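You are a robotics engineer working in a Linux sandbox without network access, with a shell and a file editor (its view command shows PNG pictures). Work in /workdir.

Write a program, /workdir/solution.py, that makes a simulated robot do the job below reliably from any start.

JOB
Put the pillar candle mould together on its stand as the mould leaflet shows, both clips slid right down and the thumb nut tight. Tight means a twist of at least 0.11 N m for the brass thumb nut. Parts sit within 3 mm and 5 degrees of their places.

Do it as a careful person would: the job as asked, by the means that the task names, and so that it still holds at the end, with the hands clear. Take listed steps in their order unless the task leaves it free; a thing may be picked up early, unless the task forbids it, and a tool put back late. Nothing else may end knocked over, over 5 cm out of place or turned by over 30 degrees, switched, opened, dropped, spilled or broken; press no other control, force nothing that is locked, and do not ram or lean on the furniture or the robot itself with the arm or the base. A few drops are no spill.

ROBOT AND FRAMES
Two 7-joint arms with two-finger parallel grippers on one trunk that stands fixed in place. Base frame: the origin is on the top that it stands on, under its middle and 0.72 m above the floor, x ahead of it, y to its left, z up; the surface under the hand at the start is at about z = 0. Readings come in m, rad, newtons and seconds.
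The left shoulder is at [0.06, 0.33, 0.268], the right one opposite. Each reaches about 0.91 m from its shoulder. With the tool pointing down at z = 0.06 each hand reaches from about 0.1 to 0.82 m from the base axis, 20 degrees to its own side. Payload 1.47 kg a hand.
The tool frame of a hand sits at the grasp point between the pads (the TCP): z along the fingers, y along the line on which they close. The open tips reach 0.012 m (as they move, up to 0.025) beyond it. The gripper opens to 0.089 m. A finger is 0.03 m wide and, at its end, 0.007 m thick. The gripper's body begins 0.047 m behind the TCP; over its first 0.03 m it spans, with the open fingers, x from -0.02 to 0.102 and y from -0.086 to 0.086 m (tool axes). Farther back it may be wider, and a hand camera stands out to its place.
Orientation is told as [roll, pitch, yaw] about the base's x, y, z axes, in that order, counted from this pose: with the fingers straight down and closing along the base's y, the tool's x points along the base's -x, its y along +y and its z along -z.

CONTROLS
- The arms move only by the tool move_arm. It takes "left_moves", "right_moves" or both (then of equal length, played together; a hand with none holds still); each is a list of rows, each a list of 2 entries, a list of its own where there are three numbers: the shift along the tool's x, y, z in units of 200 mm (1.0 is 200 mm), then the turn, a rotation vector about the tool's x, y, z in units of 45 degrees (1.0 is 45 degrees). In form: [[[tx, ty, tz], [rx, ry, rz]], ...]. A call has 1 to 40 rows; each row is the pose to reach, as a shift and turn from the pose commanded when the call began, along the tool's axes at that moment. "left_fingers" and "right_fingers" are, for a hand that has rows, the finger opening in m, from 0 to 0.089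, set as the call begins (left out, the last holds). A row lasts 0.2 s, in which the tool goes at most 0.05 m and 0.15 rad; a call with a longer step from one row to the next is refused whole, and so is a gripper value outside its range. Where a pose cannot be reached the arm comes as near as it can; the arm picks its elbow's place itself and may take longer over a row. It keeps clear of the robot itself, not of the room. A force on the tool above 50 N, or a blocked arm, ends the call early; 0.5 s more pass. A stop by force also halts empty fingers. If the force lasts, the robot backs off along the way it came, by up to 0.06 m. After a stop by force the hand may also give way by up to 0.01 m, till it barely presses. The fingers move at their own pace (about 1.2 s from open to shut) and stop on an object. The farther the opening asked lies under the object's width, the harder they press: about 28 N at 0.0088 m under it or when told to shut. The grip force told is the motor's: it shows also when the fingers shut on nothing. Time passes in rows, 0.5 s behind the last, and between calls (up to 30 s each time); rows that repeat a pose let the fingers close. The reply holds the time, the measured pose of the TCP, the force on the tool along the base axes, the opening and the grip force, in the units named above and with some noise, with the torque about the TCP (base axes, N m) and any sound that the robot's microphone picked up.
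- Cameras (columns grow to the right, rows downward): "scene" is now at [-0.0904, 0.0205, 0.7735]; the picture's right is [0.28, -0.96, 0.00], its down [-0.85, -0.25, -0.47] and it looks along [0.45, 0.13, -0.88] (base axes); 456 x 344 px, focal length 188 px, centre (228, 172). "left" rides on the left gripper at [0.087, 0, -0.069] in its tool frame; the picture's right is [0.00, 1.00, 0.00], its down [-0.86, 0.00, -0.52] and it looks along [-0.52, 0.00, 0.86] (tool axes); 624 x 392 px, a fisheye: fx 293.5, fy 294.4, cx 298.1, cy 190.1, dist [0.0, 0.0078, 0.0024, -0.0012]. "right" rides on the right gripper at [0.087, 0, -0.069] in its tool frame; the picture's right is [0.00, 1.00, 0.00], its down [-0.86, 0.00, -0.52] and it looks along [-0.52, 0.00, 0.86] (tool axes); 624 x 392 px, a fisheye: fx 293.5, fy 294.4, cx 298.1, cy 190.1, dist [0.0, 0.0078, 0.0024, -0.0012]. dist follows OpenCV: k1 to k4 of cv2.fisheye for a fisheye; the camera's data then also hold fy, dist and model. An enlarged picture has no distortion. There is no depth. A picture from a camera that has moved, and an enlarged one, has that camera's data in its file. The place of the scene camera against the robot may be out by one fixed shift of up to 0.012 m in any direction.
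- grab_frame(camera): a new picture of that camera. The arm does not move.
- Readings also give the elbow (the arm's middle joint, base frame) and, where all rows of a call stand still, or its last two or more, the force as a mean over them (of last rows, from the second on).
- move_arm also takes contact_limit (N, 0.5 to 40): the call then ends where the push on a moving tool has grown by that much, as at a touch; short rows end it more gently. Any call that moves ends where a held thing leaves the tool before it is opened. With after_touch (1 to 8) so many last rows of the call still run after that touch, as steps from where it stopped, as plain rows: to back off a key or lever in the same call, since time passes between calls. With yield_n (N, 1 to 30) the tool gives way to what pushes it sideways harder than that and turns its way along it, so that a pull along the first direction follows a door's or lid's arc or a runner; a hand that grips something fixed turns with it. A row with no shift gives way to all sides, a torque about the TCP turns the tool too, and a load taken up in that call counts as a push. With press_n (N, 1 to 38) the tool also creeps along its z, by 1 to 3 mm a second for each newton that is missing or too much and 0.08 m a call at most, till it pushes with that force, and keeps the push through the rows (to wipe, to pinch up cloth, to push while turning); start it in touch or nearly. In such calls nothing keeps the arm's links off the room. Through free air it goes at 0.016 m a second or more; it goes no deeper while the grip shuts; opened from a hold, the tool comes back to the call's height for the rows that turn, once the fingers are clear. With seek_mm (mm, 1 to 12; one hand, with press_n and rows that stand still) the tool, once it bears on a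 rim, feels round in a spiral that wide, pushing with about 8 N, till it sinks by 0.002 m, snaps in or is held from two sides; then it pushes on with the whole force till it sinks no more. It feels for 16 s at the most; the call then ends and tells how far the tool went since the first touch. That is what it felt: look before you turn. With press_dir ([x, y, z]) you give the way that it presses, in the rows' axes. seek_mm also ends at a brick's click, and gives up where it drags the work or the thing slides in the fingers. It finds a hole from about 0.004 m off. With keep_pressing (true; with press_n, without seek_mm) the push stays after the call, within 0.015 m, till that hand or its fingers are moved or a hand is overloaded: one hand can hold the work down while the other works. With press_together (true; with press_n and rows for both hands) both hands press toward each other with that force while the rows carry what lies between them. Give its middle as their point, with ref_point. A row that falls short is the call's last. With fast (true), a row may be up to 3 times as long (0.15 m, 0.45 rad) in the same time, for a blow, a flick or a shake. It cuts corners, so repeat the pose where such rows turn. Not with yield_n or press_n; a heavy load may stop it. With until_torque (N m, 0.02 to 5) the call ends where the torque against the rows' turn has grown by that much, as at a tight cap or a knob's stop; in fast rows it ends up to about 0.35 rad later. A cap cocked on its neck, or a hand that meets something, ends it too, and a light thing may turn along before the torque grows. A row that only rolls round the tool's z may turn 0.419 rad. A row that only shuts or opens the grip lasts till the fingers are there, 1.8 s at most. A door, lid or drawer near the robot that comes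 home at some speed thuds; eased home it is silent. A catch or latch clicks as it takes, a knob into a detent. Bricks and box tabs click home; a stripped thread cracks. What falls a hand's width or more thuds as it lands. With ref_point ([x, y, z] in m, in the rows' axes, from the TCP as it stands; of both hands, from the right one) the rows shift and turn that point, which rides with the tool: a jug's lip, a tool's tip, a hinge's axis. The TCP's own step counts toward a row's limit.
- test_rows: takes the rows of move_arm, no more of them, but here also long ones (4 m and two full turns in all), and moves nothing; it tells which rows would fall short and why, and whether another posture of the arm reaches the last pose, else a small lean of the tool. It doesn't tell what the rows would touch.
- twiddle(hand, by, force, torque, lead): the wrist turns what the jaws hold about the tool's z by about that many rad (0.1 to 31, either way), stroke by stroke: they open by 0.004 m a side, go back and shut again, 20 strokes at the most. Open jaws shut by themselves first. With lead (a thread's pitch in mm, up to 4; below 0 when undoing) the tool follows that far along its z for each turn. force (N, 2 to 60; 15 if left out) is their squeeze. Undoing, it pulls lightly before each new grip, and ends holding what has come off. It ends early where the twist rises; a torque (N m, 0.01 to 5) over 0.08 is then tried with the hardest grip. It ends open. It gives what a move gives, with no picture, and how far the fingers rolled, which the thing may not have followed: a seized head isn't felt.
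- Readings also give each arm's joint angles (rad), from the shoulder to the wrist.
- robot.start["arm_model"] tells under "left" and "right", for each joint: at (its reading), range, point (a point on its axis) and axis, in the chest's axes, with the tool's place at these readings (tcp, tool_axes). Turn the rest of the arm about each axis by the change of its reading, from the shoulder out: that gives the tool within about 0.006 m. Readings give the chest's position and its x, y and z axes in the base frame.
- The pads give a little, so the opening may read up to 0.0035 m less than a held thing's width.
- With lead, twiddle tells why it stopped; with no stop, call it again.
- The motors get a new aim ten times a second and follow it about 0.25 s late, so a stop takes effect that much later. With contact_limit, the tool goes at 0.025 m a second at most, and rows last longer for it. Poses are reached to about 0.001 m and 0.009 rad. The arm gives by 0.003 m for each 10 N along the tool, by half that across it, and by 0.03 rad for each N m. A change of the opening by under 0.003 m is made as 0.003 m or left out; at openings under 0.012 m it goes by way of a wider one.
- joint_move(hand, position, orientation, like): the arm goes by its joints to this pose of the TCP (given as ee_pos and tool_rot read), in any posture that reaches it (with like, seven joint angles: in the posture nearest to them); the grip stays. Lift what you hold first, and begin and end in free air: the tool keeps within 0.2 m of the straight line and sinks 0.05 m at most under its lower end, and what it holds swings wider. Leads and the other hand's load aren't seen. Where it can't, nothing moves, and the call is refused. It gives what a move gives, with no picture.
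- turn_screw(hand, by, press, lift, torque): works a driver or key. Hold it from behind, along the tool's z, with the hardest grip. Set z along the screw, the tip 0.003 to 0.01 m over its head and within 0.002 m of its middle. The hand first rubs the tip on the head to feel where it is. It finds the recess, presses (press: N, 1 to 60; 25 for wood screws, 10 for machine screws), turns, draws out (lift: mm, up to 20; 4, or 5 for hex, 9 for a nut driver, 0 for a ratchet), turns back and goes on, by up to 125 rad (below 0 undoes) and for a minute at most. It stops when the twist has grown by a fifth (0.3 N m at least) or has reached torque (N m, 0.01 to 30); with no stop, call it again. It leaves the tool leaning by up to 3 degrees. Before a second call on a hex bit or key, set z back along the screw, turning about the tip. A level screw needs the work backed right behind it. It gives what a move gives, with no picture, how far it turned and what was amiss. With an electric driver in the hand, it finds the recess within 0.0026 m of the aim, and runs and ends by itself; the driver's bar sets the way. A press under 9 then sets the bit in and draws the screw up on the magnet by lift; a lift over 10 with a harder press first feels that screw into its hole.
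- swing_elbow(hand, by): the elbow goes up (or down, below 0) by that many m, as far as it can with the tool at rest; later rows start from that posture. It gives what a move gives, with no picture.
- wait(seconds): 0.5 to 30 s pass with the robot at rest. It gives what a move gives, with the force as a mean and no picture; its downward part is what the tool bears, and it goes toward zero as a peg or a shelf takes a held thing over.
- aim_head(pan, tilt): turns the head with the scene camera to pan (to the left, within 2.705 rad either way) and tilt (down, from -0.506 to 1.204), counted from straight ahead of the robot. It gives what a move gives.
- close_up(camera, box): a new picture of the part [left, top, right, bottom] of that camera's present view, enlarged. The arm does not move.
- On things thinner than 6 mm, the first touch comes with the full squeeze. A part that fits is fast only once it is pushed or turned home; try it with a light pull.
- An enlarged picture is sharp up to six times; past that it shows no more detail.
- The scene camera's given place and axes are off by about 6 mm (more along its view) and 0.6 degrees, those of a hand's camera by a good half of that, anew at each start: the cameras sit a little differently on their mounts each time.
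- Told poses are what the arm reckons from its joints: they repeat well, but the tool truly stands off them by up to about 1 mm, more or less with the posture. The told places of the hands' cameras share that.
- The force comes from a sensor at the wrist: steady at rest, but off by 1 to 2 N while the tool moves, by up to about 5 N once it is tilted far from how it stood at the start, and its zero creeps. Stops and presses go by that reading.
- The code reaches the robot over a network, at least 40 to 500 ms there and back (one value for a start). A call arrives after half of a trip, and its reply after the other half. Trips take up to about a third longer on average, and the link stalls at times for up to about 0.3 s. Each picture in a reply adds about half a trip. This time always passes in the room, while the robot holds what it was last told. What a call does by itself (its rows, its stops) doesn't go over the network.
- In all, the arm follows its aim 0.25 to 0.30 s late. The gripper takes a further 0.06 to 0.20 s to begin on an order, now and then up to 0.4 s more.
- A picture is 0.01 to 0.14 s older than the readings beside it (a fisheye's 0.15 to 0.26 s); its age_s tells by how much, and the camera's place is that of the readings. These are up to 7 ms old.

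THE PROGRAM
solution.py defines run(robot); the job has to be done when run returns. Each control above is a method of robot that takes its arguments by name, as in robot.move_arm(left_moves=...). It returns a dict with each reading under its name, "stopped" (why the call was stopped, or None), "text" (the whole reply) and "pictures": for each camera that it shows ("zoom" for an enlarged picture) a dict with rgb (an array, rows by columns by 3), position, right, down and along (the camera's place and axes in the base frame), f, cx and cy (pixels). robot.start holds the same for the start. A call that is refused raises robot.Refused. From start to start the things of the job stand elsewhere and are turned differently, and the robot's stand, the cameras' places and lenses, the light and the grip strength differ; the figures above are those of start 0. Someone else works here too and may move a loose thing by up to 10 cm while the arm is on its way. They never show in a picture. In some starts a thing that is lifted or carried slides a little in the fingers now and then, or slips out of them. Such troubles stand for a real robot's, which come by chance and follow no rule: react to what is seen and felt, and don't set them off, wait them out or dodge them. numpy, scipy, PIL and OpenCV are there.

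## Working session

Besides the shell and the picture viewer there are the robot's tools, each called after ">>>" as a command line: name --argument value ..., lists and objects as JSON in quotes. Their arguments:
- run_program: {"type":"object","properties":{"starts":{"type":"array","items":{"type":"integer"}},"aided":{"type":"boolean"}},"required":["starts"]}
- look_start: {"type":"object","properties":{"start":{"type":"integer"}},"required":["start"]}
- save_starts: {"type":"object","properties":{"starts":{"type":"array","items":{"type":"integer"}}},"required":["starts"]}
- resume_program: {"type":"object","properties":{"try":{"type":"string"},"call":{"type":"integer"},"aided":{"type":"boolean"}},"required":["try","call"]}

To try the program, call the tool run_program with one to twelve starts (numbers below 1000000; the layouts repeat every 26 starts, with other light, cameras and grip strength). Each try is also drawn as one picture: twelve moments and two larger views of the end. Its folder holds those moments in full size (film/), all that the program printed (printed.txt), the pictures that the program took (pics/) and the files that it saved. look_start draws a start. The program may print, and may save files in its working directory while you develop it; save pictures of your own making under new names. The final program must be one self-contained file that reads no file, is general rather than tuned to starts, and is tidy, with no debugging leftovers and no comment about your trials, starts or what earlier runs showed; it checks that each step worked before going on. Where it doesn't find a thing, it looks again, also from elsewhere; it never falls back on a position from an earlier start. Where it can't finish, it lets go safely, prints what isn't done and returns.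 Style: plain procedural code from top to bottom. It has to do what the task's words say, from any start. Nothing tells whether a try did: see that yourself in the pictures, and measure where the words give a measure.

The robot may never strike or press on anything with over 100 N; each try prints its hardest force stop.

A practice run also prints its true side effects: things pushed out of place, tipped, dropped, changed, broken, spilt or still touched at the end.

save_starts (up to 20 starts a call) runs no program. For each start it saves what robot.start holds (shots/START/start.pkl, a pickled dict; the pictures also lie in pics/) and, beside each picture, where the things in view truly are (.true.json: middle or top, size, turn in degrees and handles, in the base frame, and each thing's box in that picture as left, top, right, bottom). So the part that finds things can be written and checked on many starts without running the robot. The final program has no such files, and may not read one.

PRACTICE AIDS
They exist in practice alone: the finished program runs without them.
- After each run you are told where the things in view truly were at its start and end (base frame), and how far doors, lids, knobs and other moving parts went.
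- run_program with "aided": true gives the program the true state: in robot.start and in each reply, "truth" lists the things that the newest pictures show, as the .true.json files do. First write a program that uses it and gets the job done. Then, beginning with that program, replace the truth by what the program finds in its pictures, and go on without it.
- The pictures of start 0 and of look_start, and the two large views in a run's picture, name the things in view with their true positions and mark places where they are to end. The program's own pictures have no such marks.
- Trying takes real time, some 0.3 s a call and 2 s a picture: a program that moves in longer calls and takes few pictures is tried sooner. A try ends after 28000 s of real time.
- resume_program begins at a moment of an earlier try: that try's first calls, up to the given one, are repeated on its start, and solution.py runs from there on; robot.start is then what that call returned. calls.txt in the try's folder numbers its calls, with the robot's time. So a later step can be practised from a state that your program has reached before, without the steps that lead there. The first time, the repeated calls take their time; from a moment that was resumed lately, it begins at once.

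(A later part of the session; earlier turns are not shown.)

```bash
cd /workdir && cat dev/src/20_arms.py dev/src/60_handling.py | cut -c1-200 | head -c 29500
```

```text
# ---------------------------------------------------------------- arms

HANDS = ("left", "right")
SIDE = {"left": 1, "right": -1}
POINTING_DOWN = np.diag([-1.0, 1, -1, 1])
UPPER_ARM, FOREARM = 0.298, 0.351
WIDE = 0.089
OVERHEAD = 0.33
ARM_GIVE = np.array([0.15, 0.15, 0.3]) * MM


def note(cell, reply, pressing=None):
    """Keep a reply's readings, and follow them with the commanded poses where a hand was stopped or crept on."""
    cell["reading"] = reply
    for hand in HANDS:
        now = tool_pose(cell, hand)
        aim = cell["aim"].setdefault(hand, now)
        unloaded = carry(now, -ARM_GIVE * (force(cell, hand) @ now[:3, :3]))
        if hand == pressing or norm(aim[:3, 3] - [now[:3, 3], unloaded]).min() > 1.5 * MM:
            aim[:3, 3] = unloaded if norm(force(cell, hand)) > 3 else now[:3, 3]
        if apart(aim, now)[1] > 0.02 or f"({hand} hand): the held thing left" in reply["text"]:
            aim[:3, :3] = now[:3, :3]
    return reply


def tool_pose(cell, hand):
    turn = Rotation.from_euler("xyz", cell["reading"][hand + "_tool_rot"]).as_rotvec()
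    return frame(cell["reading"][hand + "_ee_pos"], turn) @ POINTING_DOWN


def opening(cell, hand):
    return cell["reading"][hand + "_opening"]


def force(cell, hand):
    return np.array(cell["reading"][hand + "_contact_force"])


def shoulder(cell, hand):
    start = cell["robot"].start
    return np.array(start["arm_model"][hand]["point"][0]) + start["chest position"]


def nearest_hand(cell, point):
    return min(cell["hands"], key=lambda hand: norm(point - shoulder(cell, hand)))


def tip_reach(gap):
    """How far the finger tips lie beyond the TCP at this opening: the fingers swing on 55 mm links."""
    return np.sqrt(0.055 ** 2 - (gap / 2 - 0.009) ** 2) - 0.030


def hand_boxes(gap):
    """Lower and upper corners, in the tool frame, of boxes round the hand. The pads come first."""
    side, tip = gap / 2 / MM, tip_reach(gap) / MM
    finger = [(-16, side, tip - 38, 16, side + 7, tip), (-8, side, tip - 42, 8, side + 13, tip - 9),
              (-15, side + 2, tip - 47, 15, side + 17, tip - 39), (-15, side + 2, tip - 53, 15, side + 23, tip - 47),
              (-15, side / 2 + 4, -90, 15, side + 34, tip - 53), (-7, side, -90, 7, 0.8 * side + 53, tip - 59)]
    boxes = [box for x0, y0, z0, x1, y1, z1 in finger
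             for box in ((x0, y0, z0, x1, y1, z1), (x0, -y1, z0, x1, -y0, z1))]
    boxes += [(-23, -52, -70, 31, 52, -47), (-29, -52, -100, 34, 52, -70), (-40, -52, -300, 40, 52, -100),
              (-58, -19, -126, -29, 19, -82), (75, -14, -101, 112, 14, -66), (34, -7, -128, 60, 7, -103),
              (60, -7, -115, 88, 7, -90)]
    return np.array(boxes).reshape(-1, 2, 3) * MM


def between(start, end, length=0.04, angle=0.13):
    """Poses from after start up to end, in steps no longer than this."""
    step = twist_of(inverse(start) @ end)
    count = int(max(1, np.ceil(norm(step[:3]) / length), np.ceil(norm(step[3:]) / angle)))
    return [nudged(start, step * k / count) for k in range(1, count + 1)]


def rows_for(cell, hand, poses):
    steps = [twist_of(inverse(cell["aim"][hand]) @ pose) for pose in poses]
    return [[(step[:3] / 0.2).tolist(), (step[3:] / (45 * DEG)).tolist()] for step in steps]


def send(cell, hand, poses, fingers=None, **options):
    """One call of move_arm, with a row for each pose."""
    options[hand + "_moves"] = rows_for(cell, hand, poses)
    if fingers is not None:
        options[hand + "_fingers"] = float(np.clip(fingers, 0, WIDE))
    reply = cell["robot"].move_arm(**options)
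    cell["aim"][hand] = poses[-1].copy()
    return note(cell, reply, hand if "press_n" in options else None)


def move(cell, hand, waypoints, length=0.04, **options):
    """Go through the waypoints; True if the hand got to the last one."""
    starts = [cell["aim"][hand]] + waypoints[:-1]
    poses = [pose for start, end in zip(starts, waypoints) for pose in between(start, end, length)]
    poses.append(waypoints[-1])
    while poses:
        turns = [norm(turn_of(inverse(cell["aim"][hand]) @ pose)) for pose in poses[:40]]
        count = next((k for k, turn in enumerate(turns) if turn > 2.9), len(turns))
        if send(cell, hand, poses[:count], **options)["stopped"]:
            return False
        poses = poses[count:]
    slack = 4 * MM + 0.015 * apart(starts[0], waypoints[-1])[0]
    return all(apart(waypoints[-1], tool_pose(cell, hand)) < [slack, 2 * DEG])


def set_fingers(cell, hand, gap):
    way = abs(gap - opening(cell, hand))
    if way > MM:
        send(cell, hand, [cell["aim"][hand]] * (3 + int(way / 0.014)), gap)


def press_down(cell, hand, newtons, rows=8):
    """Push straight down with this force."""
    aim = cell["aim"][hand]
    send(cell, hand, [aim] * rows, press_n=float(newtons), press_dir=(-aim[2, :3]).tolist())


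def relax(cell, hand):
    """Command the hand to where it is, which takes the load off it."""
    send(cell, hand, [tool_pose(cell, hand)] * 2)


def in_reach(cell, hand, waypoints):
    try:
        reply = cell["robot"].test_rows(**{hand + "_moves": rows_for(cell, hand, waypoints)})
    except cell["robot"].Refused:
        return False
    return "fall short" not in reply["text"]


def strain(cell, hand, poses):
    """How awkward these tool poses are for the arm with its elbow up.

    It is infinite where the arm can't take them, or where the wrist or the camera would meet the wall.
    """
    along = poses[..., :3, 2]
    wrist = flange = poses[..., :3, 3] - 0.247 * along - shoulder(cell, hand)
    for _ in range(4):
        span = norm(wrist)
        dip = np.arccos(np.clip((FOREARM ** 2 + span ** 2 - UPPER_ARM ** 2) / (2 * FOREARM * span), -0.1, 1))
        dip = np.minimum(dip - np.arcsin(wrist[..., 2] / span), 80 * DEG)[..., None]
        forearm = unit(wrist * [1, 1, 0]) * np.cos(dip) - Z * np.sin(dip)
        outward = forearm - (forearm * along).sum(-1, keepdims=True) * along
        wrist = flange - 0.076 * unit(outward)
    roll = np.arccos(np.clip((unit(outward) * poses[..., :3, 0]).sum(-1), -1, 1))
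    tilt = np.arccos(np.clip(-along[..., 2], -1, 1))
    cost = (tilt / (45 * DEG)) ** 2 + (roll / 2.3) ** 4 + 20 * np.maximum(0, np.abs(span - 0.34) - 0.18)
    cost = cost + 4 * np.maximum(0, 0.45 - norm(outward))
    foremost = np.maximum(poses[..., 0, :] @ [0, 0, -0.26, 1] + 0.07, poses[..., 0, :] @ [0.1, 0, -0.08, 1] + 0.04)
    possible = (tilt < 65 * DEG) & (roll < 2.8) & (span > 0.107) & (span < 0.63) & (foremost < cell["ground"]["wall"])
    return np.where(possible, cost, np.inf)


def arm_terms(cell, hand, pose):
    """A pose as seen from the shoulder: bearing, distance, height, lean (2) and roll from camera-outward."""
    offset = pose[:3, 3] - shoulder(cell, hand)
    local = turned(-heading(offset) * Z) @ pose
    lean = unit(np.cross(-Z, local[:3, 2])) * angle_between(-Z, local[:3, 2])
    roll = -heading((turned(-lean) @ local)[:3, 0])
    return np.array([heading(offset), norm(offset[:2]), pose[2, 3], lean[0], lean[1], roll])


def arm_pose(cell, hand, terms):
    bearing, distance, height, lean_x, lean_y, roll = terms
    pivot = frame(shoulder(cell, hand) * [1, 1, 0], bearing * Z)
    return pivot @ frame((distance, 0, height), (lean_x, lean_y, 0)) @ turned(np.pi * X) @ turned(roll * Z)


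def wrist_roll(cell, hand):
    """The hand's present roll, counted through as the last joint counts it."""
    joint = -SIDE[hand] * cell["reading"][hand + "_joint angles"][6]
    return joint + wrapped(arm_terms(cell, hand, cell["aim"][hand])[5] - joint)


def swing(cell, hand, start, roll, goal):
    """Poses from start to goal that go round the shoulder, and the roll at their end."""
    here, there = arm_terms(cell, hand, start), arm_terms(cell, hand, goal)
    here[5] = roll
    if abs(wrapped(there[5] - roll)) < 0.5:
        there[5] = roll + wrapped(there[5] - roll)
    count = int(np.max(np.abs(there - here) / [0.13, 0.05, 0.1, 0.2, 0.2, 0.35])) + 1
    bulge = np.clip(0.27 - (here[1] + there[1]) / 2, 0, 0.03 * norm((there - here)[[0, 3, 4, 5]]))
    poses = []
    for share in np.linspace(0, 1, count + 1):
        terms = here + share * (there - here)
        terms[1] += bulge * np.sin(share * np.pi)
        poses.append(arm_pose(cell, hand, terms))
    return poses, there[5]


def swing_over(cell, hand, goal, height):
    """Take the empty hand to the goal, keeping to this height on the way."""
    poses = swing(cell, hand, cell["aim"][hand], wrist_roll(cell, hand), goal)[0]
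    return move(cell, hand, [raised(pose, max(0, height - pose[2, 3])) for pose in poses] + [goal])


def lookout(cell, hand, bearing, distance=0.27):
    """A pose above everything from which the camera looks down; the bearing counts outward, in degrees."""
    return arm_pose(cell, hand, (SIDE[hand] * bearing * DEG, distance, OVERHEAD, 0, -15 * DEG, 0))


def park(cell, hand, bearing=20):
    """Lift the empty hand above everything, bring the arm back to its side, elbow up, and open the fingers."""
    home = lookout(cell, hand, bearing)
    arrived = all(apart(home, tool_pose(cell, hand)) < 0.02) or swing_over(cell, hand, home, OVERHEAD)
    if not arrived or abs(cell["reading"][hand + "_joint angles"][2]) > 0.25:
        orientation = Rotation.from_rotvec(turn_of(home @ POINTING_DOWN)).as_euler("xyz")
        note(cell, cell["robot"].joint_move(hand=hand, position=home[:3, 3].tolist(), orientation=orientation.tolist(),
                                            like=[-bearing * DEG, -0.9, 0, 2.5, 0, 1.3, 0]))
        move(cell, hand, [home])
    set_fingers(cell, hand, WIDE)


# ---------------------------------------------------------------- hand cameras

def box_triangles(boxes):
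    return np.vstack([vertices[faces] for vertices, faces in (block(*box.T.ravel() / MM) for box in boxes)])


def view_from(cell, hand, picture):
    """A picture with its camera's corrected pose, and the hand's own outline as a screen before it."""
    axes = np.array([picture["right"], picture["down"], picture["along"]]).T
    told = frame(picture["position"], Rotation.from_matrix(axes).as_rotvec())
    tool = tool_pose(cell, hand)
    boxes = hand_boxes(opening(cell, hand))[:13] + np.array([[-1], [1]]) * MM
    return dict(rgb=picture["rgb"], told=told, pose=told @ cell["mount"][hand],
                focal=np.array([picture["f"], picture.get("fy", picture["f"])]),
                centre=np.array([picture["cx"], picture["cy"]]) - 0.5,
                fisheye=picture.get("model") == "fisheye", dist=np.array(picture.get("dist", [0])),
                screens=carry(tool, box_triangles(boxes)))


def wide_view(cell, hand):
    return view_from(cell, hand, cell["robot"].grab_frame(camera=hand)["pictures"][hand])


def present_view(cell, hand):
    """How the camera stands now, without taking a picture."""
    view = view_from(cell, hand, cell["lens"][hand])
    return dict(view, pose=tool_pose(cell, hand) @ cell["camera"][hand] @ cell["mount"][hand])


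def close_view(cell, hand, points, margin=8 * MM):
    """An enlarged picture of these points, with its edges."""
    wide = present_view(cell, hand)
    pixels = np.clip(project(wide, points), 0, wide["rgb"].shape[1::-1])
    half = np.ptp(pixels, axis=0) / 2 + margin / pixel_size(wide, points.mean(0))
    half = np.maximum(half, 50 * half / half.max())
    middle = (pixels.min(0) + pixels.max(0)) / 2
    box = np.clip([middle - half, middle + half], 0, wide["rgb"].shape[1::-1])
    view = view_from(cell, hand, cell["robot"].close_up(camera=hand, box=box.astype(int).ravel().tolist())["pictures"]["zoom"])
    find_edges(view)
    return view


def new_cell(robot):
    """All that the program knows about the robot and the bench."""
    cell = dict(robot=robot, hands=HANDS, aim={}, mount={hand: np.eye(4) for hand in HANDS}, camera={}, lens={},
                things=[], held=None, focus=None, failures=[], ready=False, ground=new_ground())
    cell.update({"last hand": "right", "last fitted": None})
    note(cell, robot.start)
    for hand in HANDS:
        cell["lens"][hand] = robot.start["pictures"][hand]
        cell["camera"][hand] = inverse(tool_pose(cell, hand)) @ view_from(cell, hand, cell["lens"][hand])["told"]
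        cell["things"].append(new_thing("arm base", frame(shoulder(cell, hand) * [1, 1, 0])))
    return cell


# ---------------------------------------------------------------- handling the parts

def holding(cell):
    held = cell["held"]
    return bool(held) and abs(opening(cell, held["hand"]) - held["width"]) < min(6 * MM, 0.7 * held["width"])


def lift_clear(cell, hand, height):
    """Draw the hand straight up, slowly at first; also outward if the arm's own base bars the way."""
    aim = cell["aim"][hand]
    top, outward = raised(aim, height), frame(0.015 * unit((aim[:3, 3] - shoulder(cell, hand)) * [1, 1, 0]))
    if move(cell, hand, between(aim, raised(aim, min(height, 0.02)), 0.005) + [top], length=0.015):
        return True
    return not cell["reading"]["stopped"] and move(cell, hand, [outward @ cell["aim"][hand], outward @ top], length=0.01)


def inspect(cell, thing, enough, most):
    """Look at a part from its ends and sides until enough() holds, so many times at the most."""
    middle, maps = points_of(thing, "middle"), surroundings(cell, None)
    hand = nearest_hand(cell, middle)
    yaw = heading(thing["pose"][:3, 2] if thing["pose"][2, 2] < 0.7 else thing["pose"][:3, :3] @ (X + Y))
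    cell["focus"] = thing
    for turn, tilt in ((0, 0), (180, 0), (35, 15), (215, 15), (-35, 15), (145, 15), (70, -20), (-110, -20)):
        goal = frame(middle, (yaw + turn * DEG) * Z) @ turned(np.pi * X) @ turned(tilt * DEG * Y) @ frame((0.04, 0, -0.1))
        goal = raised(goal, max(0, 0.02 - headroom(maps["travel"], goal, np.vstack(hand_points(WIDE, WIDE)))))
        if not enough() and thing["looks"] < most and can_visit(cell, hand, maps, [goal], WIDE):
            thing["looks"] += 1
            travel(cell, hand, maps, goal)
            confirm(cell, hand, thing)
    park(cell, hand)


def level_out(thing, maps):
    """A thing on even ground lies flat, so a slight tilt in its measured pose is taken out."""
    pose, middle = thing["pose"], points_of(thing, "middle")
    up = pose[:3, :3] @ np.rint(pose[2, :3])
    if angle_between(up, Z) < 5 * DEG and np.ptp(maps["body"][map_index(maps["body"], points_of(thing))]) < MM:
        thing["pose"] = frame(middle, np.cross(up, Z)) @ frame(-middle) @ pose


def feel_for_ground(cell, hand, width):
    """Touch the ground lightly, then rise so that the tips will just clear it as they close to this width."""
    move(cell, hand, [raised(cell["aim"][hand], -9 * MM)], length=0.0006, contact_limit=3)
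    rise = tip_reach(width) - tip_reach(opening(cell, hand)) + 0.3 * MM
    move(cell, hand, [raised(tool_pose(cell, hand), rise)])


def pick_up(cell, plan):
    """Look again from just above, then grip the part and lift it. False if it lies too far off for the plan."""
    hand, thing, grip, width, maps = (plan[key] for key in ("hand", "thing", "grip", "width", "maps"))
    planned, name = thing["pose"], thing["kind"]
    lowest = carry(planned @ grip, np.vstack(hand_points(width, open_gap(width))))[:, 2].min()
    cell["focus"] = thing
    cell["failures"].append(planned @ grip)
    travel(cell, hand, maps, raised(planned @ grip, max(0.05, 0.1 - lowest)))
    for other in neighbours(cell, thing, 0.2):
        expect(measure(cell, hand, other) is not False, f"a {other['kind']} is no longer where it was")
    expect(confirm(cell, hand, thing), f"the {name} is out of sight")
    level_out(thing, maps)
    room = hand_room(maps, thing["pose"] @ grip, width)
    if any(apart(planned, thing["pose"]) > [6 * MM, 6 * DEG]) or room < -0.5 * MM:
        cell["failures"].pop()
        return False
    goal = raised(thing["pose"] @ grip, max(0, 0.7 * MM - room))
    move(cell, hand, [raised(goal, cell["aim"][hand][2, 3] - goal[2, 3])])
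    move(cell, hand, [goal], length=0.005, contact_limit=6)
    expect(apart(goal, tool_pose(cell, hand))[0] < 2.5 * MM, f"the fingers did not get down to the {name}")
    there = measure(cell, hand, thing)
    expect(there is not False and apart(goal, thing["pose"] @ grip)[0] < 4 * MM, f"the {name} is not between the fingers")
    if name == "half" and lowest < 0.012:
        feel_for_ground(cell, hand, width)
    set_fingers(cell, hand, max(0, width - 10 * MM))
    cell["held"] = dict(plan, grip=inverse(thing["pose"]) @ tool_pose(cell, hand), origin=thing["pose"])
    expect(holding(cell), f"the fingers missed the {name}")
    expect(lift_clear(cell, hand, 0.03) and holding(cell), f"the {name} did not come up with the hand")
    measure_held(cell)
    cell["failures"].pop()
    return True


def measure_held(cell):
    """Measure how the part sits in the fingers now. The rubber seal is a little squashed there."""
    held = cell["held"]
    hand, thing, kind, forms = held["hand"], held["thing"], held["thing"]["kind"], None
    expect(holding(cell), f"the {kind} slipped out of the fingers")
    if kind == "seal":
        forms = [squashed(SHAPES[kind], held["grip"][:3, 1], share) for share in np.r_[0.03, 0:0.07:0.004]]
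    thing["pose"] = tool_pose(cell, hand) @ inverse(held["grip"])
    seen = measure(cell, hand, thing, 2 * MM, 3 * DEG, forms) or measure(cell, hand, thing, 5 * MM, 10 * DEG, forms)
    expect(seen, f"the {kind} can't be made out in the fingers")
    held["grip"] = inverse(thing["pose"]) @ tool_pose(cell, hand)


def let_go(cell, rise):
    """Open the fingers and draw the hand up."""
    held, cell["held"] = cell["held"], None
    hand = held["hand"]
    held["thing"].update(pose=tool_pose(cell, hand) @ inverse(held["grip"]), looks=0)
    set_fingers(cell, hand, open_gap(held["width"]))
    lift_clear(cell, hand, rise)


def set_down(cell, goal):
    """Stand the held part on the bench at this pose. If it doesn't stay so, it has to be looked for anew."""
    held = cell["held"]
    hand, thing = held["hand"], held["thing"]
    thing["been"].append(goal)
    travel(cell, hand, held["maps"], raised(goal @ held["grip"], 0.03))
    measure_held(cell)
    move(cell, hand, [raised(goal @ held["grip"], 0.03)])
    if move(cell, hand, [raised(goal @ held["grip"], 4 * MM)], length=0.004, contact_limit=5):
        move(cell, hand, [raised(goal @ held["grip"], -3 * MM)], length=0.001, contact_limit=3)
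    let_go(cell, 0.08)
    if not measure(cell, hand, thing, 3 * MM, 4 * DEG):
        forget(cell, thing)


def put_aside(cell):
    """Set the held part down on a free spot, lying as it did; or else where it was taken from."""
    held = cell["held"]
    hand, origin = held["hand"], dict(held["thing"], pose=held["origin"])
    foot = np.r_[points_of(origin, "middle")[:2], points_of(origin, "corners")[:, 2].min()]
    goals = [frame(spot, yaw * DEG * Z) @ frame(-foot) @ origin["pose"]
             for _, spot in free_spots(cell, held["maps"]["exact"], foot, 0.13) for yaw in (0, 60, -60)]
    goals = (goal for goal in goals if hand_room(held["maps"], goal @ held["grip"], held["width"]) > -5 * MM
             and can_visit(cell, hand, held["maps"], [goal @ held["grip"]], None))
    set_down(cell, next(goals, origin["pose"]))


def sight_stand(cell, hand):
    """How the stand lies against its known pose, as this hand sees it from here."""
    stand = things_of(cell, "stand")[0]
    known = stand["pose"]
    view = screened(cell, close_view(cell, hand, points_of(stand, "points")), stand)
    matched, seen = fit(SHAPES["stand"], known, view, 1.5 * MM)
    shift = carry(seen, 0.05 * Z) - carry(known, 0.05 * Z)
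    return frame(shift * (matched > 0.45 and norm(shift) < 2 * MM))


def line_up(cell, hand, goal):
    """Go to the goal; gives the shift that makes up for most of what the arm lags there."""
    move(cell, hand, [goal], length=0.005, contact_limit=6)
    return frame(0.6 * (goal[:3, 3] - tool_pose(cell, hand)[:3, 3]) * [1, 1, 0])


def lower_into(cell, goal, mouth):
    """Lower the held part to its goal; it meets its guide at the mouth's height above that. True if it got there."""
    held = cell["held"]
    hand, kind, end = held["hand"], held["thing"]["kind"], goal @ held["grip"]
    outward = {"half": unit(goal[:3, 1] * [1, 1, 0]), "clip": goal[:3, 0]}.get(kind, 0 * X)

    def beside(millimetres, height):
        return frame(millimetres * MM * outward + height * Z) @ end

    move(cell, hand, [beside(5 if kind == "half" else 1.5, cell["aim"][hand][2, 3] - end[2, 3])])
    if kind == "half" and not move(cell, hand, [beside(5, 0.03)], contact_limit=5):
        return False
    end = line_up(cell, hand, beside(0.8 if kind == "half" else 1.5, mouth + 3 * MM)) @ end
    entry = [beside(0, max(0, mouth - 0.01))]
    if kind == "clip":
        # Its back passes outside the flanges, then slides along them so that its lips get behind the beads.
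        entry = [beside(1.5, mouth - 2 * MM), beside(-1, mouth - 2 * MM), beside(-1, mouth - 8 * MM)] + entry
    if kind == "seal":
        # It grips the rod harder than the fingers may grip it, so it only gets a light push here.
        move(cell, hand, [end], length=0.0015, contact_limit=5)
        press_down(cell, hand, np.clip(cell["reading"][hand + "_grip_force"] / 3, 5, 10))
    elif move(cell, hand, entry, length=0.0015, contact_limit=12 if kind == "clip" else 7):
        move(cell, hand, [end], length=0.004, contact_limit=25)
        if kind != "nut":
            press_down(cell, hand, 15 if kind == "clip" else 6, 5)
    short = tool_pose(cell, hand)[2, 3] - end[2, 3]
    relax(cell, hand)
    return short < {"seal": 2 * MM, "nut": 3 * MM}.get(kind, 1.5 * MM)


def fit_on(cell, plan):
    """Take the held part over its seat, measure both, lower it in and let go."""
    hand, thing, kind = plan["hand"], plan["thing"], plan["thing"]["kind"]
    height = (inverse(stand_pose(cell)) @ plan["goal"])[2, 3]
    mouth = {"half": 0.026, "clip": 0.094, "collar": 0.094}.get(kind, ROD_TIP) - height
    hover = (0.094 if kind == "clip" else ROD_TIP) + 0.012 - height
    travel(cell, hand, plan["maps"], raised(plan["goal"] @ cell["held"]["grip"], hover))
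    for x, y in ((0, 0), (0, 0), (0.7, 0), (-0.7, 0), (0, 0.8), (1.3, -0.4), (-1.3, -0.4)):
        measure_held(cell)
        goal = sight_stand(cell, hand) @ plan["goal"] @ frame((x * MM, y * MM, 0))
        expect(all(apart(plan["grip"], cell["held"]["grip"]) < [12 * MM, 20 * DEG]), f"the {kind} has slid too far")
        if lower_into(cell, goal, mouth) or not holding(cell):
            let_go(cell, 0.06)
            if kind == "half":
                thing["pose"] = plan["seat"]
            if kind != "clip" or seated(cell, thing):
                expect(measure(cell, hand, thing, 3 * MM, 4 * DEG), f"the {kind} did not stay on the stand")
            return
        lift_clear(cell, hand, hover - (tool_pose(cell, hand) @ inverse(cell["held"]["grip"]) - goal)[2, 3])
    raise RuntimeError(f"the {kind} does not go in")


def nearest_seat(cell, thing):
    kind, pose = thing["kind"], thing["pose"]
    seats = [stand_pose(cell) @ seat @ turned(k * np.pi * Z) for seat in SEATS[kind] for k in range(1 + (kind == "bar"))]
    seat = min(seats, key=lambda seat: apart(seat, pose) @ [1, 0.01])
    return spun_like(seat, pose) if kind in ROUND else seat


def seat_error(cell, thing):
    """How far a part is from its nearest seat: level distance, height above it and angle."""
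    seat = nearest_seat(cell, thing)
    offset = points_of(thing, "middle") - carry(seat, SHAPES[thing["kind"]]["middle"])
    return np.array([norm(offset[:2]), offset[2], apart(seat, thing["pose"])[1]])


def seated(cell, thing):
    aside, above, angle = seat_error(cell, thing)
    return aside < 2.4 * MM and -3.5 * MM < above < 2.3 * MM and angle < 4 * DEG


def over_seat(cell, thing):
    """Whether the part is on the rod or on its guides, however far down."""
    return all(seat_error(cell, thing)[::2] < [4 * MM, 16 * DEG]) and thing["pose"][2, 3] < ROD_TIP


def push_down(cell, thing):
    """Push the seal down with the finger tips astride the rod, or a clip with their corner on one of its jaws.

    A seal that sits on the rod's tip is first pushed on squarely; for the rest of its way the hand leans clear.
    """
    kind, end, maps = thing["kind"], nearest_seat(cell, thing), surroundings(cell, thing)
    gap, top, aside, yaws, tilts = 0.016, 0.012, 0, range(0, 360, 15), (45, -39)
    if kind == "clip":
        gap, top, aside, yaws, tilts = 0, 0.07, 0.008, (90, 270), (35, -35)
    elif thing["pose"][2, 3] > 0.119:
        end, tilts = raised(end, 0.094), (0,)
    poses = [raised(end, top) @ turned(yaw * DEG * Z) @ turned(np.pi * X) @ frame(aside * np.sign(tilt) * X, tilt * DEG * Y)
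             @ frame((np.sign(tilt) * 0.016, 0, -tip_reach(gap))) for yaw, tilt in product(yaws, tilts)]
    hand, goal = reach_with_empty_hand(cell, maps, poses, gap)
    way = thing["pose"][2, 3] - end[2, 3] + 8 * MM
    above = raised(goal, max(way, ROD_TIP + 7 * MM - end[2, 3] if kind == "seal" else 0.06))
    travel(cell, hand, surroundings(cell, None), above)
    goal = line_up(cell, hand, raised(goal, way)) @ goal
    move(cell, hand, [raised(goal, MM)], length=0.003, contact_limit=40 if kind == "seal" else 20)
    for _ in range(3):
        if tool_pose(cell, hand)[2, 3] > goal[2, 3] + (0 if any(tilts) else 6 * MM):
            newtons = np.clip(force(cell, hand)[2] + 10, 20, 38 if kind == "seal" else 20)
            press_down(cell, hand, newtons, 10 if any(tilts) else 4)
    thing.update(pose=raised(end, max(0, tool_pose(cell, hand)[2, 3] - goal[2, 3])), doubted=True, looks=0)
    move(cell, hand, [raised(above, 0.03)], length=0.01)
    measure(cell, hand, thing, 3 * MM, 3 * DEG)
    park(cell, hand)


def screw_down(cell, nut):
    """Take the nut from straight above, run it down the thread and tighten it."""
    seat, gap, maps = stand_pose(cell) @ SEATS["nut"][0], 0.036, surroundings(cell, nut)
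    grip = turned(np.pi * X) @ frame(-(tip_reach(0.026) + 4 * MM) * Z)
    hand, goal = reach_with_empty_hand(cell, maps, [seat @ turned(yaw * DEG * Z) @ grip for yaw in range(0, 360, 15)], gap)
    for _ in range(8):
        travel(cell, hand, maps, raised(goal, 0.035))
        expect(measure(cell, hand, nut) and over_seat(cell, nut), "the nut is not on the rod")
        onto = frame(points_of(nut, "middle") - carry(seat, SHAPES["nut"]["middle"])) @ goal
        onto = line_up(cell, hand, raised(onto, 0.012)) @ onto
        expect(move(cell, hand, [onto], length=0.004, contact_limit=6), "the fingers met something beside the nut")
        reply = note(cell, cell["robot"].twiddle(hand=hand, by=25, lead=0.8, torque=NUT_TORQUE))
        lift_clear(cell, hand, 0.03)
        if "torque" in (reply["stopped"] or ""):
            expect(measure(cell, hand, nut) and seated(cell, nut), "the nut is tight before it is down")
            park(cell, hand)
            return
    raise RuntimeError("the nut does not get tight")
```

```bash
cd /workdir && cat dev/src/50_planning.py; cat dev/debug.py
```

```text
# ---------------------------------------------------------------- choosing grips and ways

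# Where a part can be pinched, in mm: the middle of the two faces, the axis across them, the width,
# and half the faces' size, level and upright.
PINCHES = {
    "seal": [((0, 0, 4.5), Y, 48.8, (0, 4.5))],
    "half": [((0, 2.9, z), X, 80, (2.6, 8)) for z in (71, 55, 40, 25, 9)]
            + [((x, 2.9, z), Y, 5.3, (2, 7)) for x in (-38, 38) for z in (67, 13)] + [((0, 25, 40), Z, 80, (9, 2))],
    "clip": [((0, 0, z), axis, width, (size, 10))
             for z in (60, 35, 10) for axis, width, size in ((Y, 19, 5.8), (X, 11.7, 9))],
    "collar": [((0, 0, 16), Y, 59, (0, 9))],
    "bar": [((x, 0, 5), axis, width, (14, size))
            for x in (0, -22, 22) for axis, width, size in ((Y, 16, 5), (Z, 10, 8))] + [((0, 0, 5), X, 76, (8, 5))],
    "nut": [((0, 0, 6), Y, 26, (0, 5))],
}

# Slants in degrees at which a squat part may be let go while it is turned over: it tips the rest of the way.
LEANS = {"seal": (20, 40), "collar": (20, 40), "bar": (20, 35, 100, 110), "nut": (20, 40)}


def open_gap(width):
    return min(WIDE, width + 10 * MM)


@cache
def grips_for(kind):
    """Tool poses in the part's frame, with the width held, a cost, and a number shared by like grips."""
    grips, family = [], 0
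    for middle, axis, width, size in PINCHES[kind]:
        face = np.array([(x, 0, z) for x in np.linspace(-1, 1, 5) for z in np.linspace(-1, 1, 9)]) * [size[0], 0, size[1]]
        lever = norm(np.array(middle) - SHAPES[kind]["middle"] / MM)
        for tilt in range(-180, 180, 5):
            placings = []
            for aside, depth in product((0, -5, 5, -9, 9, -13, 13, -15.5, 15.5), (-1, 0.5, 1.5, 2.5, 3.5, 5, 7, 10)):
                touched = carry(frame((aside, 0, -depth), -tilt * DEG * Y), face)
                inside = np.minimum(16 - abs(touched[:, 0]), -touched[:, 2])
                if inside.max() > 1.4:
                    span = norm(np.ptp(touched[inside > 0], axis=0))
                    cost = 6 / min(inside.max(), 8) + 5 / np.clip(span, 1, 14) + 0.015 * abs(aside) + 0.01 * lever
                    placings.append((cost, frame((-aside * MM, 0, depth * MM - tip_reach(width * MM)))))
            for spin, side in product(range(0, 180, 15) if kind in ROUND else [0], (0, np.pi)):
                base = frame(np.array(middle) * MM, spin * DEG * Z) @ turned(np.cross(Y, axis) * np.pi / 2)
                base = base @ turned(np.pi * X) @ turned(side * Z) @ turned(tilt * DEG * Y)
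                family += 1
                grips += [(base @ placing, width * MM, cost, family) for cost, placing in sorted(placings, key=first)]
    return [np.array(column) for column in zip(*grips)]


def surroundings(cell, thing):
    """Height maps of all but this thing, widened for the fingers, for the hand's body and for travel.

    The robot keeps its hands some way off the bases of its arms, so these count wider than they are.
    """
    heights = relief(cell, [thing])
    barred = np.zeros_like(heights)
    for hand, (radius, height) in product(HANDS, ((86, 0.095), (73, 0.4))):
        cv2.circle(barred, np.array(map_index(heights, shoulder(cell, hand)))[::-1].tolist(), radius, height, -1)
    return dict(exact=heights, fingers=np.maximum(widened(heights, 1), barred),
                body=np.maximum(widened(heights, 6), barred),
                travel=np.maximum(widened(relief(cell, [thing] + things_of(cell, "arm base")), 22), 0.08))


def hand_fits(maps, pose, width, gap):
    """Whether the hand has room to spare at this pose."""
    fingers, body = hand_points(width, gap)
    return headroom(maps["fingers"], pose, fingers) > 0.8 * MM and headroom(maps["body"], pose, body) > 2.8 * MM


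def hand_room(maps, pose, width):
    """How far the hand, gripping or open for this width, stays above what is under it."""
    return headroom(maps["exact"], pose, np.vstack(hand_points(width, open_gap(width))))


def grip_fits(kind, grip, width):
    """Whether the hand touches the part with the faces of its pads only."""
    points = carry(inverse(grip), SHAPES[kind]["sparse"])[:, None]
    boxes = np.vstack([hand_boxes(width), hand_boxes(open_gap(width))]) + np.array([[-1, 1, -2], [1, -1, 2]]) * MM
    return not any(np.all((some > boxes[:, 0]) & (some < boxes[:, 1]), axis=2).any() for some in (points[::17], points))


def route(cell, hand, maps, start, roll, goal, load=()):
    """Waypoints that go up, pass over everything with the load and come down on the goal; and the last roll."""
    poses, roll = swing(cell, hand, start, roll, goal)
    points = np.vstack([box_points(np.vstack([hand_boxes(0.02), hand_boxes(WIDE)]), 0.025), *load])
    levels = np.array(poses)[:, 2, 3]
    needed = levels + np.maximum(0, 0.018 - headroom(maps["travel"], np.array(poses), points))
    needed = np.max([needed, np.r_[needed[1:], 0], np.r_[0, needed[:-1]]], axis=0)
    needed = np.minimum(np.maximum.accumulate(needed), np.maximum.accumulate(needed[::-1])[::-1])
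    return [raised(pose, lift) for pose, lift in zip(poses, needed - levels)] + [goal], roll


def can_visit(cell, hand, maps, goals, gap, load=()):
    """Whether the arm can go to these poses in turn; it carries the load from the first one on.

    The robot judges by the present opening, so empty fingers are first set to the gap.
    """
    start, roll, rows = cell["aim"][hand], wrist_roll(cell, hand), []
    for goal in goals:
        waypoints, roll = route(cell, hand, maps, start, roll, goal, load if rows or cell["held"] else ())
        descent = between(waypoints[-2], goal)
        if not np.isfinite(strain(cell, hand, np.array(waypoints[2:] + descent))).all():
            return False
        start, rows = goal, rows + waypoints[:-2:2] + waypoints[-2:-1] + descent
    if not cell["held"]:
        set_fingers(cell, hand, gap)
    return in_reach(cell, hand, rows)


def travel(cell, hand, maps, goal):
    """Go to the goal over everything that is in the way, with whatever the hand holds."""
    held = cell["held"]
    load = [carry(inverse(held["grip"]), SHAPES[held["thing"]["kind"]]["corners"])] if held else ()
    waypoints = route(cell, hand, maps, cell["aim"][hand], wrist_roll(cell, hand), goal, load)[0]
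    cell["last hand"] = hand
    arrived = move(cell, hand, waypoints, 0.025 if held else 0.04)
    expect(not held or holding(cell), "a part slipped out of the fingers on the way")
    expect(arrived, "the arm was stopped on its way")


def carry_options(cell, thing, maps, goals, steepest=np.pi):
    """Ways to take the thing to one of these goals, which come with a cost and differ only in place and yaw."""
    grips, widths, costs, families = grips_for(thing["kind"])
    goal_costs, places = (np.array(column) for column in zip(*goals))
    ends = np.array([thing["pose"] @ grips, places[0] @ grips])
    fixed_ends = ends[:1 + (len(goals) == 1)]
    usable = (-ends[..., 2, 2].max(0) > np.cos(65 * DEG)) & (-grips[:, 2, 2] >= np.cos(steepest))
    costs = costs + sum(1.5 * alike(ends[0], pose, 0.3) for pose in cell["failures"])
    for width in np.unique(widths[usable]):
        some = np.flatnonzero(usable & (widths == width))
        fingers = hand_points(width, open_gap(width))[0]
        tips = fingers[fingers[:, 2] > fingers[:, 2].max() - MM]
        corners = np.vstack([tips, box_points(hand_boxes(open_gap(width))[10:], 1)])
        costs[some] += 0.4 * (headroom(maps["body"], ends[0, some], tips) < 1.8 * MM)
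        for poses in ([thing["pose"]], places[::1 + len(places) // 5]):
            room = np.max([headroom(maps["fingers"], pose @ grips[some], corners) for pose in poses], axis=0)
            usable[some] = room > 0.8 * MM
            some = some[usable[some]]

    @cache
    def fits(k):
        roomy = all(hand_fits(maps, end, widths[k], open_gap(widths[k])) for end in fixed_ends[:, k])
        return roomy and (thing["kind"] in ROUND or grip_fits(thing["kind"], grips[k], widths[k]))

    options = []
    for hand in cell["hands"]:
        some = np.flatnonzero(usable & np.isfinite(strain(cell, hand, fixed_ends)).all(0))
        chosen = {}
        for k in some[np.argsort(costs[some], kind="stable")]:
            if families[k] not in chosen and fits(k):
                chosen[families[k]] = k
        for k in chosen.values():
            totals = costs[k] + strain(cell, hand, ends[0, k]) + 2 * arm_terms(cell, hand, ends[0, k])[1]
            totals = totals + goal_costs + strain(cell, hand, places @ grips[k])
            options += [(totals[n], dict(hand=hand, thing=thing, grip=grips[k], width=widths[k], goal=places[n]))
                        for n in np.argsort(totals)[:36:3] if np.isfinite(totals[n])]
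    return options


def best_option(cell, maps, options):
    """The cheapest of the options that touches nothing and that the arm can follow."""
    refused = []
    for _, plan in sorted(options, key=first):
        hand, thing, width, gap = plan["hand"], plan["thing"], plan["width"], open_gap(plan["width"])
        ends = np.array([thing["pose"] @ plan["grip"], plan["goal"] @ plan["grip"]])
        strikes = np.max(sum(alike(ends, others, 0.1) for other, others in refused if other == hand))
        if strikes < 2 and len(refused) < 60 and hand_fits(maps, ends[1], width, gap):
            if can_visit(cell, hand, maps, ends, gap, [carry(inverse(plan["grip"]), SHAPES[thing["kind"]]["corners"])]):
                return dict(plan, maps=maps)
            refused.append((hand, ends))
    return None


def open_seats(cell, kind):
    seats = [stand_pose(cell) @ seat for seat in SEATS[kind]]
    taken = [thing["pose"] for thing in things_of(cell, kind) if not thing["loose"]]
    return [seat for seat in seats if not any(len(seats) == 1 or apart(seat, pose)[1] < 1 for pose in taken)]


def release_pose(kind, seat):
    """Where the fingers let a part go: the seal just on the rod, the nut on the thread, a half leaning back."""
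    if kind == "half":
        return seat @ frame(0.026 * Y, -3 * DEG * X) @ frame(-0.0258 * Y)
    return raised(seat, {"seal": 0.1145, "nut": 0.004}.get(kind, 0))


def fitting_plan(cell, thing):
    """A way to take the part from where it lies straight onto the stand, or None.

    The seat nearer to the arm is the harder one and comes first. A clip may be let go early and pushed home.
    """
    if thing["pose"][2, 2] < 0.7:
        return None
    kind, maps, options = thing["kind"], surroundings(cell, thing), []
    spins = range(0, 360, 15 if kind in ROUND else 180 if kind == "bar" else 360)
    for seat, early in product(open_seats(cell, kind), (0, 0.017) if kind == "clip" else (0,)):
        middle = carry(seat, SHAPES[kind]["middle"])
        distance = min(0.2, norm((middle - shoulder(cell, nearest_hand(cell, middle)))[:2]))
        end = raised(release_pose(kind, seat), early)
        goals = [(40 * distance + 200 * early, end @ turned(spin * DEG * Z)) for spin in spins]
        options += [(cost, dict(plan, seat=seat)) for cost, plan in carry_options(cell, thing, maps, goals, 42 * DEG)
                    if kind != "half" or plan["width"] > 0.05]
    return best_option(cell, maps, options)


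def regrip_cost(cell, thing, maps, goal):
    """How awkward it will be to take the part up again from this pose.

    Upright, it best faces the arm as it will on the stand. Lying, it has to be taken aslant from its top end.
    """
    spot = carry(goal, SHAPES[thing["kind"]]["middle"])
    hand = nearest_hand(cell, spot)
    if abs(goal[2, 2]) < 0.5:
        aslant = frame((*spot[:2], 0.03), heading(goal[:3, 2]) * Z) @ turned(225 * DEG * Y)
        return strain(cell, hand, aslant) + 4 * (not hand_fits(maps, aslant, WIDE, WIDE))
    swung = heading(spot - shoulder(cell, hand)) - heading(stand_pose(cell)[:3, 3] - shoulder(cell, hand))
    turns = [wrapped(heading(seat[:3, 0]) + swung - heading(goal[:3, 0])) for seat in open_seats(cell, thing["kind"])]
    return 0.4 * np.abs(turns).min() * (thing["kind"] in ("half", "clip"))


def resting_goals(cell, thing, maps, rest):
    """Poses on free spots of the bench where the thing has not been yet, with costs."""
    spots = free_spots(cell, maps["exact"], points_of(thing, "middle"), 0.16 if abs(rest[2, 2]) < 0.5 else 0.13)
    goals = [(cost, frame(spot, yaw * DEG * Z) @ rest) for cost, spot in spots for yaw in range(0, 360, 15)]
    return [(cost + regrip_cost(cell, thing, maps, goal), goal) for cost, goal in goals
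            if not any(all(apart(goal, pose) < [0.06, 50 * DEG]) for pose in [thing["pose"], *thing["been"]])]


def shifting_plan(cell, thing):
    """A way to set the part down on a free spot, nearer to upright if that can be done, or None."""
    kind, maps, now = thing["kind"], surroundings(cell, thing), slant(thing["kind"], thing["pose"])
    rests = [resting(kind, quarters) for quarters in np.unique(RESTS[kind] + [-X, 2 * X], axis=0)]
    leaning = [resting(kind, side * lean / 90 * X) for lean in LEANS.get(kind, ()) for side in (1, -1)]
    better = [rest for rest in rests + leaning if slant(kind, rest) < now - 40 * DEG]
    for choice in (better, [rest for rest in rests if abs(slant(kind, rest) - now) <= 40 * DEG]):
        options = []
        for rest in choice:
            goals = [(cost + 4 * slant(kind, rest), goal) for cost, goal in resting_goals(cell, thing, maps, rest)]
            options += carry_options(cell, thing, maps, goals) if goals else []
        plan = best_option(cell, maps, options)
        if plan:
            return plan
    return None


def lies_on(upper, lower):
    high, low = points_of(upper), points_of(lower)
    gaps = cKDTree(low[:, :2]).query(high[:, :2])[0]
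    return (gaps < 1.2 * MM).sum() > 5 and np.percentile(high[gaps < 1.2 * MM, 2], 10) > np.median(low[:, 2])


def neighbours(cell, thing, distance):
    """The other loose parts within this distance, nearest first."""
    others = [(norm((points_of(other, "middle") - points_of(thing, "middle"))[:2]), other)
              for other in cell["things"] if other["loose"] and other is not thing]
    return [other for gap, other in sorted(others, key=first) if gap < distance]


def next_plan(cell, parts):
    """Fit one of these parts; failing that, shift one, or else what lies on it or crowds it.

    What has fallen onto the stand is in the way of the rest and comes first.
    """
    strays = [thing for thing in cell["things"]
              if thing["loose"] and norm((points_of(thing) - stand_pose(cell)[:3, 3])[:, :2]).min() < 0.045]
    free = [part for part in strays or parts if not any(lies_on(other, part) for other in neighbours(cell, part, 0.09))]
    crowd = [other for part in strays or parts for other in neighbours(cell, part, 0.12)]
    due = [part for part in free if part["kind"] == parts[0]["kind"]]
    for planner, thing in [(fitting_plan, part) for part in due] + [(shifting_plan, part) for part in free + crowd]:
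        plan = planner(cell, thing)
        if plan:
            return plan
    return None


def reach_with_empty_hand(cell, maps, poses, gap):
    """Of these poses over the stand, the easiest for either hand; it is returned with that hand."""
    options = [(strain(cell, hand, pose) + 0.5 * abs(arm_terms(cell, hand, pose)[5]), hand, pose)
               for hand in cell["hands"] for pose in poses]
    for cost, hand, pose in sorted(options, key=first):
        if np.isfinite(cost) and hand_fits(maps, pose, gap, gap) and can_visit(cell, hand, maps, [pose], gap):
            return hand, pose
    raise RuntimeError("no hand can reach the stand")


# ================================================================ DEV HOOKS
import time as _time, pickle as _pickle
_LOG=open('log.txt','w'); _C={}; _N=[0]; _T0=_time.time()
np.set_printoptions(suppress=True,linewidth=200)
_KIND={'red rubber seal':'seal','mould half':'half','blue mould clip':'clip','yellow pouring collar':'collar','centring bar':'bar','brass thumb nut':'nut','mould stand':'stand'}
_print=print
def log(*a): _print(f"[{_C.get('calls',0)}]",*a,file=_LOG,flush=True)
import sys as _sys, traceback as _tb
def print(*a):
    _print(*a); log('PRINT',*a); e=_sys.exc_info()[1]
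    if e is not None:
        _C['setbacks']=_C.get('setbacks',0)+1
        if not isinstance(e,RuntimeError): log('TRACE',' | '.join(f'{f.name}:{f.lineno}' for f in _tb.extract_tb(e.__traceback__) if f.name not in('_','<lambda>')),repr(e)[:200])
        if _C['setbacks']>MAX_SETBACKS: log('GIVE UP'); raise KeyboardInterrupt
def show(p): return f"{np.round(p[:3,3]*1e3,1).tolist()} {np.round(Rotation.from_matrix(p[:3,:3]).as_euler('xyz',degrees=True),1).tolist()}"
def _dump(v,m,pose,txt):
    im=v['rgb'][:,:,::-1].copy()
    if pose is not None:
        p,r=outline(m,pose,v)
        if len(p):
            idx,px,n=edge_index(v,carry(pose,p),r@pose[:3,:3].T)
            for q,g in zip(px,v['gaps'][idx]): cv2.circle(im,tuple(int(x*16) for x in q),18,(0,255,0) if g<2.1 else (0,0,255),-1,cv2.LINE_AA,4)
    cv2.putText(im,txt,(4,30),0,0.6,(255,255,0),2); _N[0]+=1; cv2.imwrite('m%03d.jpg'%_N[0],im); return 'm%03d'%_N[0]
def _wrap(name):
    def deco(f):
        g=globals()[name]; globals()[name]=lambda *a,**k: f(g,*a,**k)
    return deco
def _slim(v): return {k:x for k,x in v.items() if k not in('gaps','nearest','edge_points','edge_normals','edge_strength')}
@_wrap('best_fit')
def _(g,model,pose,view,*a):
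    r=g(model,pose,view,*a); _C['fit']=(view,model,pose,r); return r
@_wrap('measure')
def _(g,cell,hand,thing,*a):
    _C['fit']=None; r=g(cell,hand,thing,*a)
    if _C['fit']:
        v,m,p,(s,q)=_C['fit']; d=apart(p,spun_like(q,p) if thing['kind'] in ROUND else q); n=_dump(v,m,q,f"{thing['kind']} {s:.2f}")
        log('   ',n,thing['kind'],'held' if cell['held'] and cell['held']['thing'] is thing else '',f"{s:.2f} d={d[0]*1e3:.1f}mm {d[1]/DEG:.1f}deg",show(thing['pose']),f"sure {thing['sureness']:.0f}" if thing['kind'] in TELLTALES else '','' if r else 'FAILED')
        if s<0.7: _pickle.dump((_slim(v),thing['kind'],p,a[:2]),open(n+'.pkl','wb'))
    else: log('    unseen',thing['kind'])
    return r
@_wrap('wide_view')
def _(g,cell,hand):
    v=g(cell,hand); _pickle.dump((_slim(v),[dict(t) for t in cell['things']]),open('w%d.pkl'%_C['calls'],'wb')); return v
@_wrap('sight_stand')
def _(g,cell,hand):
    r=g(cell,hand); log('    sight',np.round(r[:3,3]*1e3,1).tolist()); return r
@_wrap('search')
def _(g,kind,view,*a):
    t=_time.time(); r=g(kind,view,*a); n=_dump(view,SHAPES[kind],r[1],f"search {kind} {r[0]:.2f}"); log('   ',n,'search',kind,f"{r[0]:.2f} v={share_shown(SHAPES[kind],r[1],view) if r[1] is not None else 0:.1f}",show(r[1]) if r[1] is not None else '',f"{_time.time()-t:.1f}s")
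    _pickle.dump((_slim(view),kind,a),open(n+'.pkl','wb'))
    return r
@_wrap('send')
def _(g,cell,hand,poses,fingers=None,**o):
    r=g(cell,hand,poses,fingers,**o); e=(tool_pose(cell,hand)[:3,3]-poses[-1][:3,3])*1e3
    extra=[l[:170] for l in r['text'].split('\n') if not l.startswith(('left_','right_','chest','time_s','head')) and 'joints allow' not in l]
    if extra or norm(force(cell,hand))>3 or norm(e)>2 or r[hand+'_elbow'][2]<0.2: log('      move',hand,np.round(np.array(r[hand+'_ee_pos'])*1e3,1).tolist(),'err',np.round(e,1).tolist(),'F',r[hand+'_contact_force'],'open',r[hand+'_opening'],{k:x for k,x in o.items() if k in('contact_limit','press_n')},'elbow %.2f'%r[hand+'_elbow'][2],*extra[:2])
    return r
@_wrap('in_reach')
def _(g,cell,hand,w):
    r=g(cell,hand,w)
    if not r: log('      refused',hand,len(w),_C.get('text','')[:200].replace('\n',' '))
    return r
def _planlog(name):
    @_wrap(name)
    def _(g,cell,thing):
        t=_time.time(); p=g(cell,thing)
        log(name,thing['kind'],show(thing['pose']),f"{_time.time()-t:.1f}s",*([p['hand'],'w',round(p['width']*1e3),'grip',show(p['grip']),'goal',show(p['goal']),'tilts',[round(angle_between(-Z,(e@p['grip'])[:3,2])/DEG) for e in (thing['pose'],p['goal'])]] if p else ['NONE'])); return p
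_planlog('fitting_plan'); _planlog('shifting_plan')
def _trace(name):
    @_wrap(name)
    def _(g,cell,*a,**k):
        log(' ',name,*[x for x in a if isinstance(x,(str,tuple))]); r=g(cell,*a,**k)
        if name in('lower_into','pick_up') and not r: log(' ',name,'FALSE')
        if name=='calibrate': log('  mount',show(cell['mount'][a[0]]),'stand',show(stand_pose(cell)))
        return r
for _n in 'look_from calibrate inspect pick_up set_down fit_on lower_into push_down screw_down recover'.split(): _trace(_n)
def _save(cell,name): _pickle.dump({**{k:x for k,x in cell.items() if k not in('robot','held')},'ground':{k:np.float16(x) for k,x in cell['ground'].items() if k!='spots'},'start':{k:x for k,x in cell['robot'].start.items() if k!='pictures'}},open(name,'wb'))
@_wrap('advance')
def _(g,cell):
    log('ADVANCE',next_kind(cell),f"t={cell['reading']['time_s']} real={_time.time()-_T0:.0f}"); _save(cell,'cell%d.pkl'%_C['calls']); return g(cell)
@_wrap('get_ready')
def _(g,cell):
    if RESUME:
        c=_pickle.loads(RESUME); cell.update({k:c[k] for k in('hands','mount','things')}); cell['ground'].update({k:np.float32(x) for k,x in c['ground'].items()}); cell['ready']=True; return
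    g(cell); h=relief(cell); cv2.imwrite('relief.png',cv2.applyColorMap(np.uint8(np.sqrt(np.clip(h,0,.28)/.28)*255),cv2.COLORMAP_TURBO)[::-2,::-2])
    log('FOUND',[t['kind'] for t in cell['things'][2:]],'MISSING',missing(cell,SEATS))
    if STOP_AFTER_SURVEY: _save(cell,'cell.pkl'); SEATS.clear()
class _Spy:
    def __init__(s,r): s.r=r; s.start=r.start; s.Refused=r.Refused; _C['calls']=0
    def __getattr__(s,n):
        def f(**k):
            try: r=getattr(s.r,n)(**k)
            except s.Refused as e: _C['text']='REFUSED '+str(e); log('      REFUSED',n,str(e)[:150]); raise
            _C['calls']+=1; _C['text']=r['text']
            if n=='twiddle': log('      twiddle',[l for l in r['text'].split('\n') if not l.startswith(('left','right','chest','time'))])
            return r
        return f
@_wrap('run')
def _(g,robot):
    if RESUME: robot.start['pictures']={h:robot.grab_frame(camera=h)['pictures'][h] for h in HANDS}
    try: g(_Spy(robot))
    except KeyboardInterrupt: pass
    log('END real=%.0f'%(_time.time()-_T0))
RESUME=None; STOP_AFTER_SURVEY=False; MAX_SETBACKS=8
```

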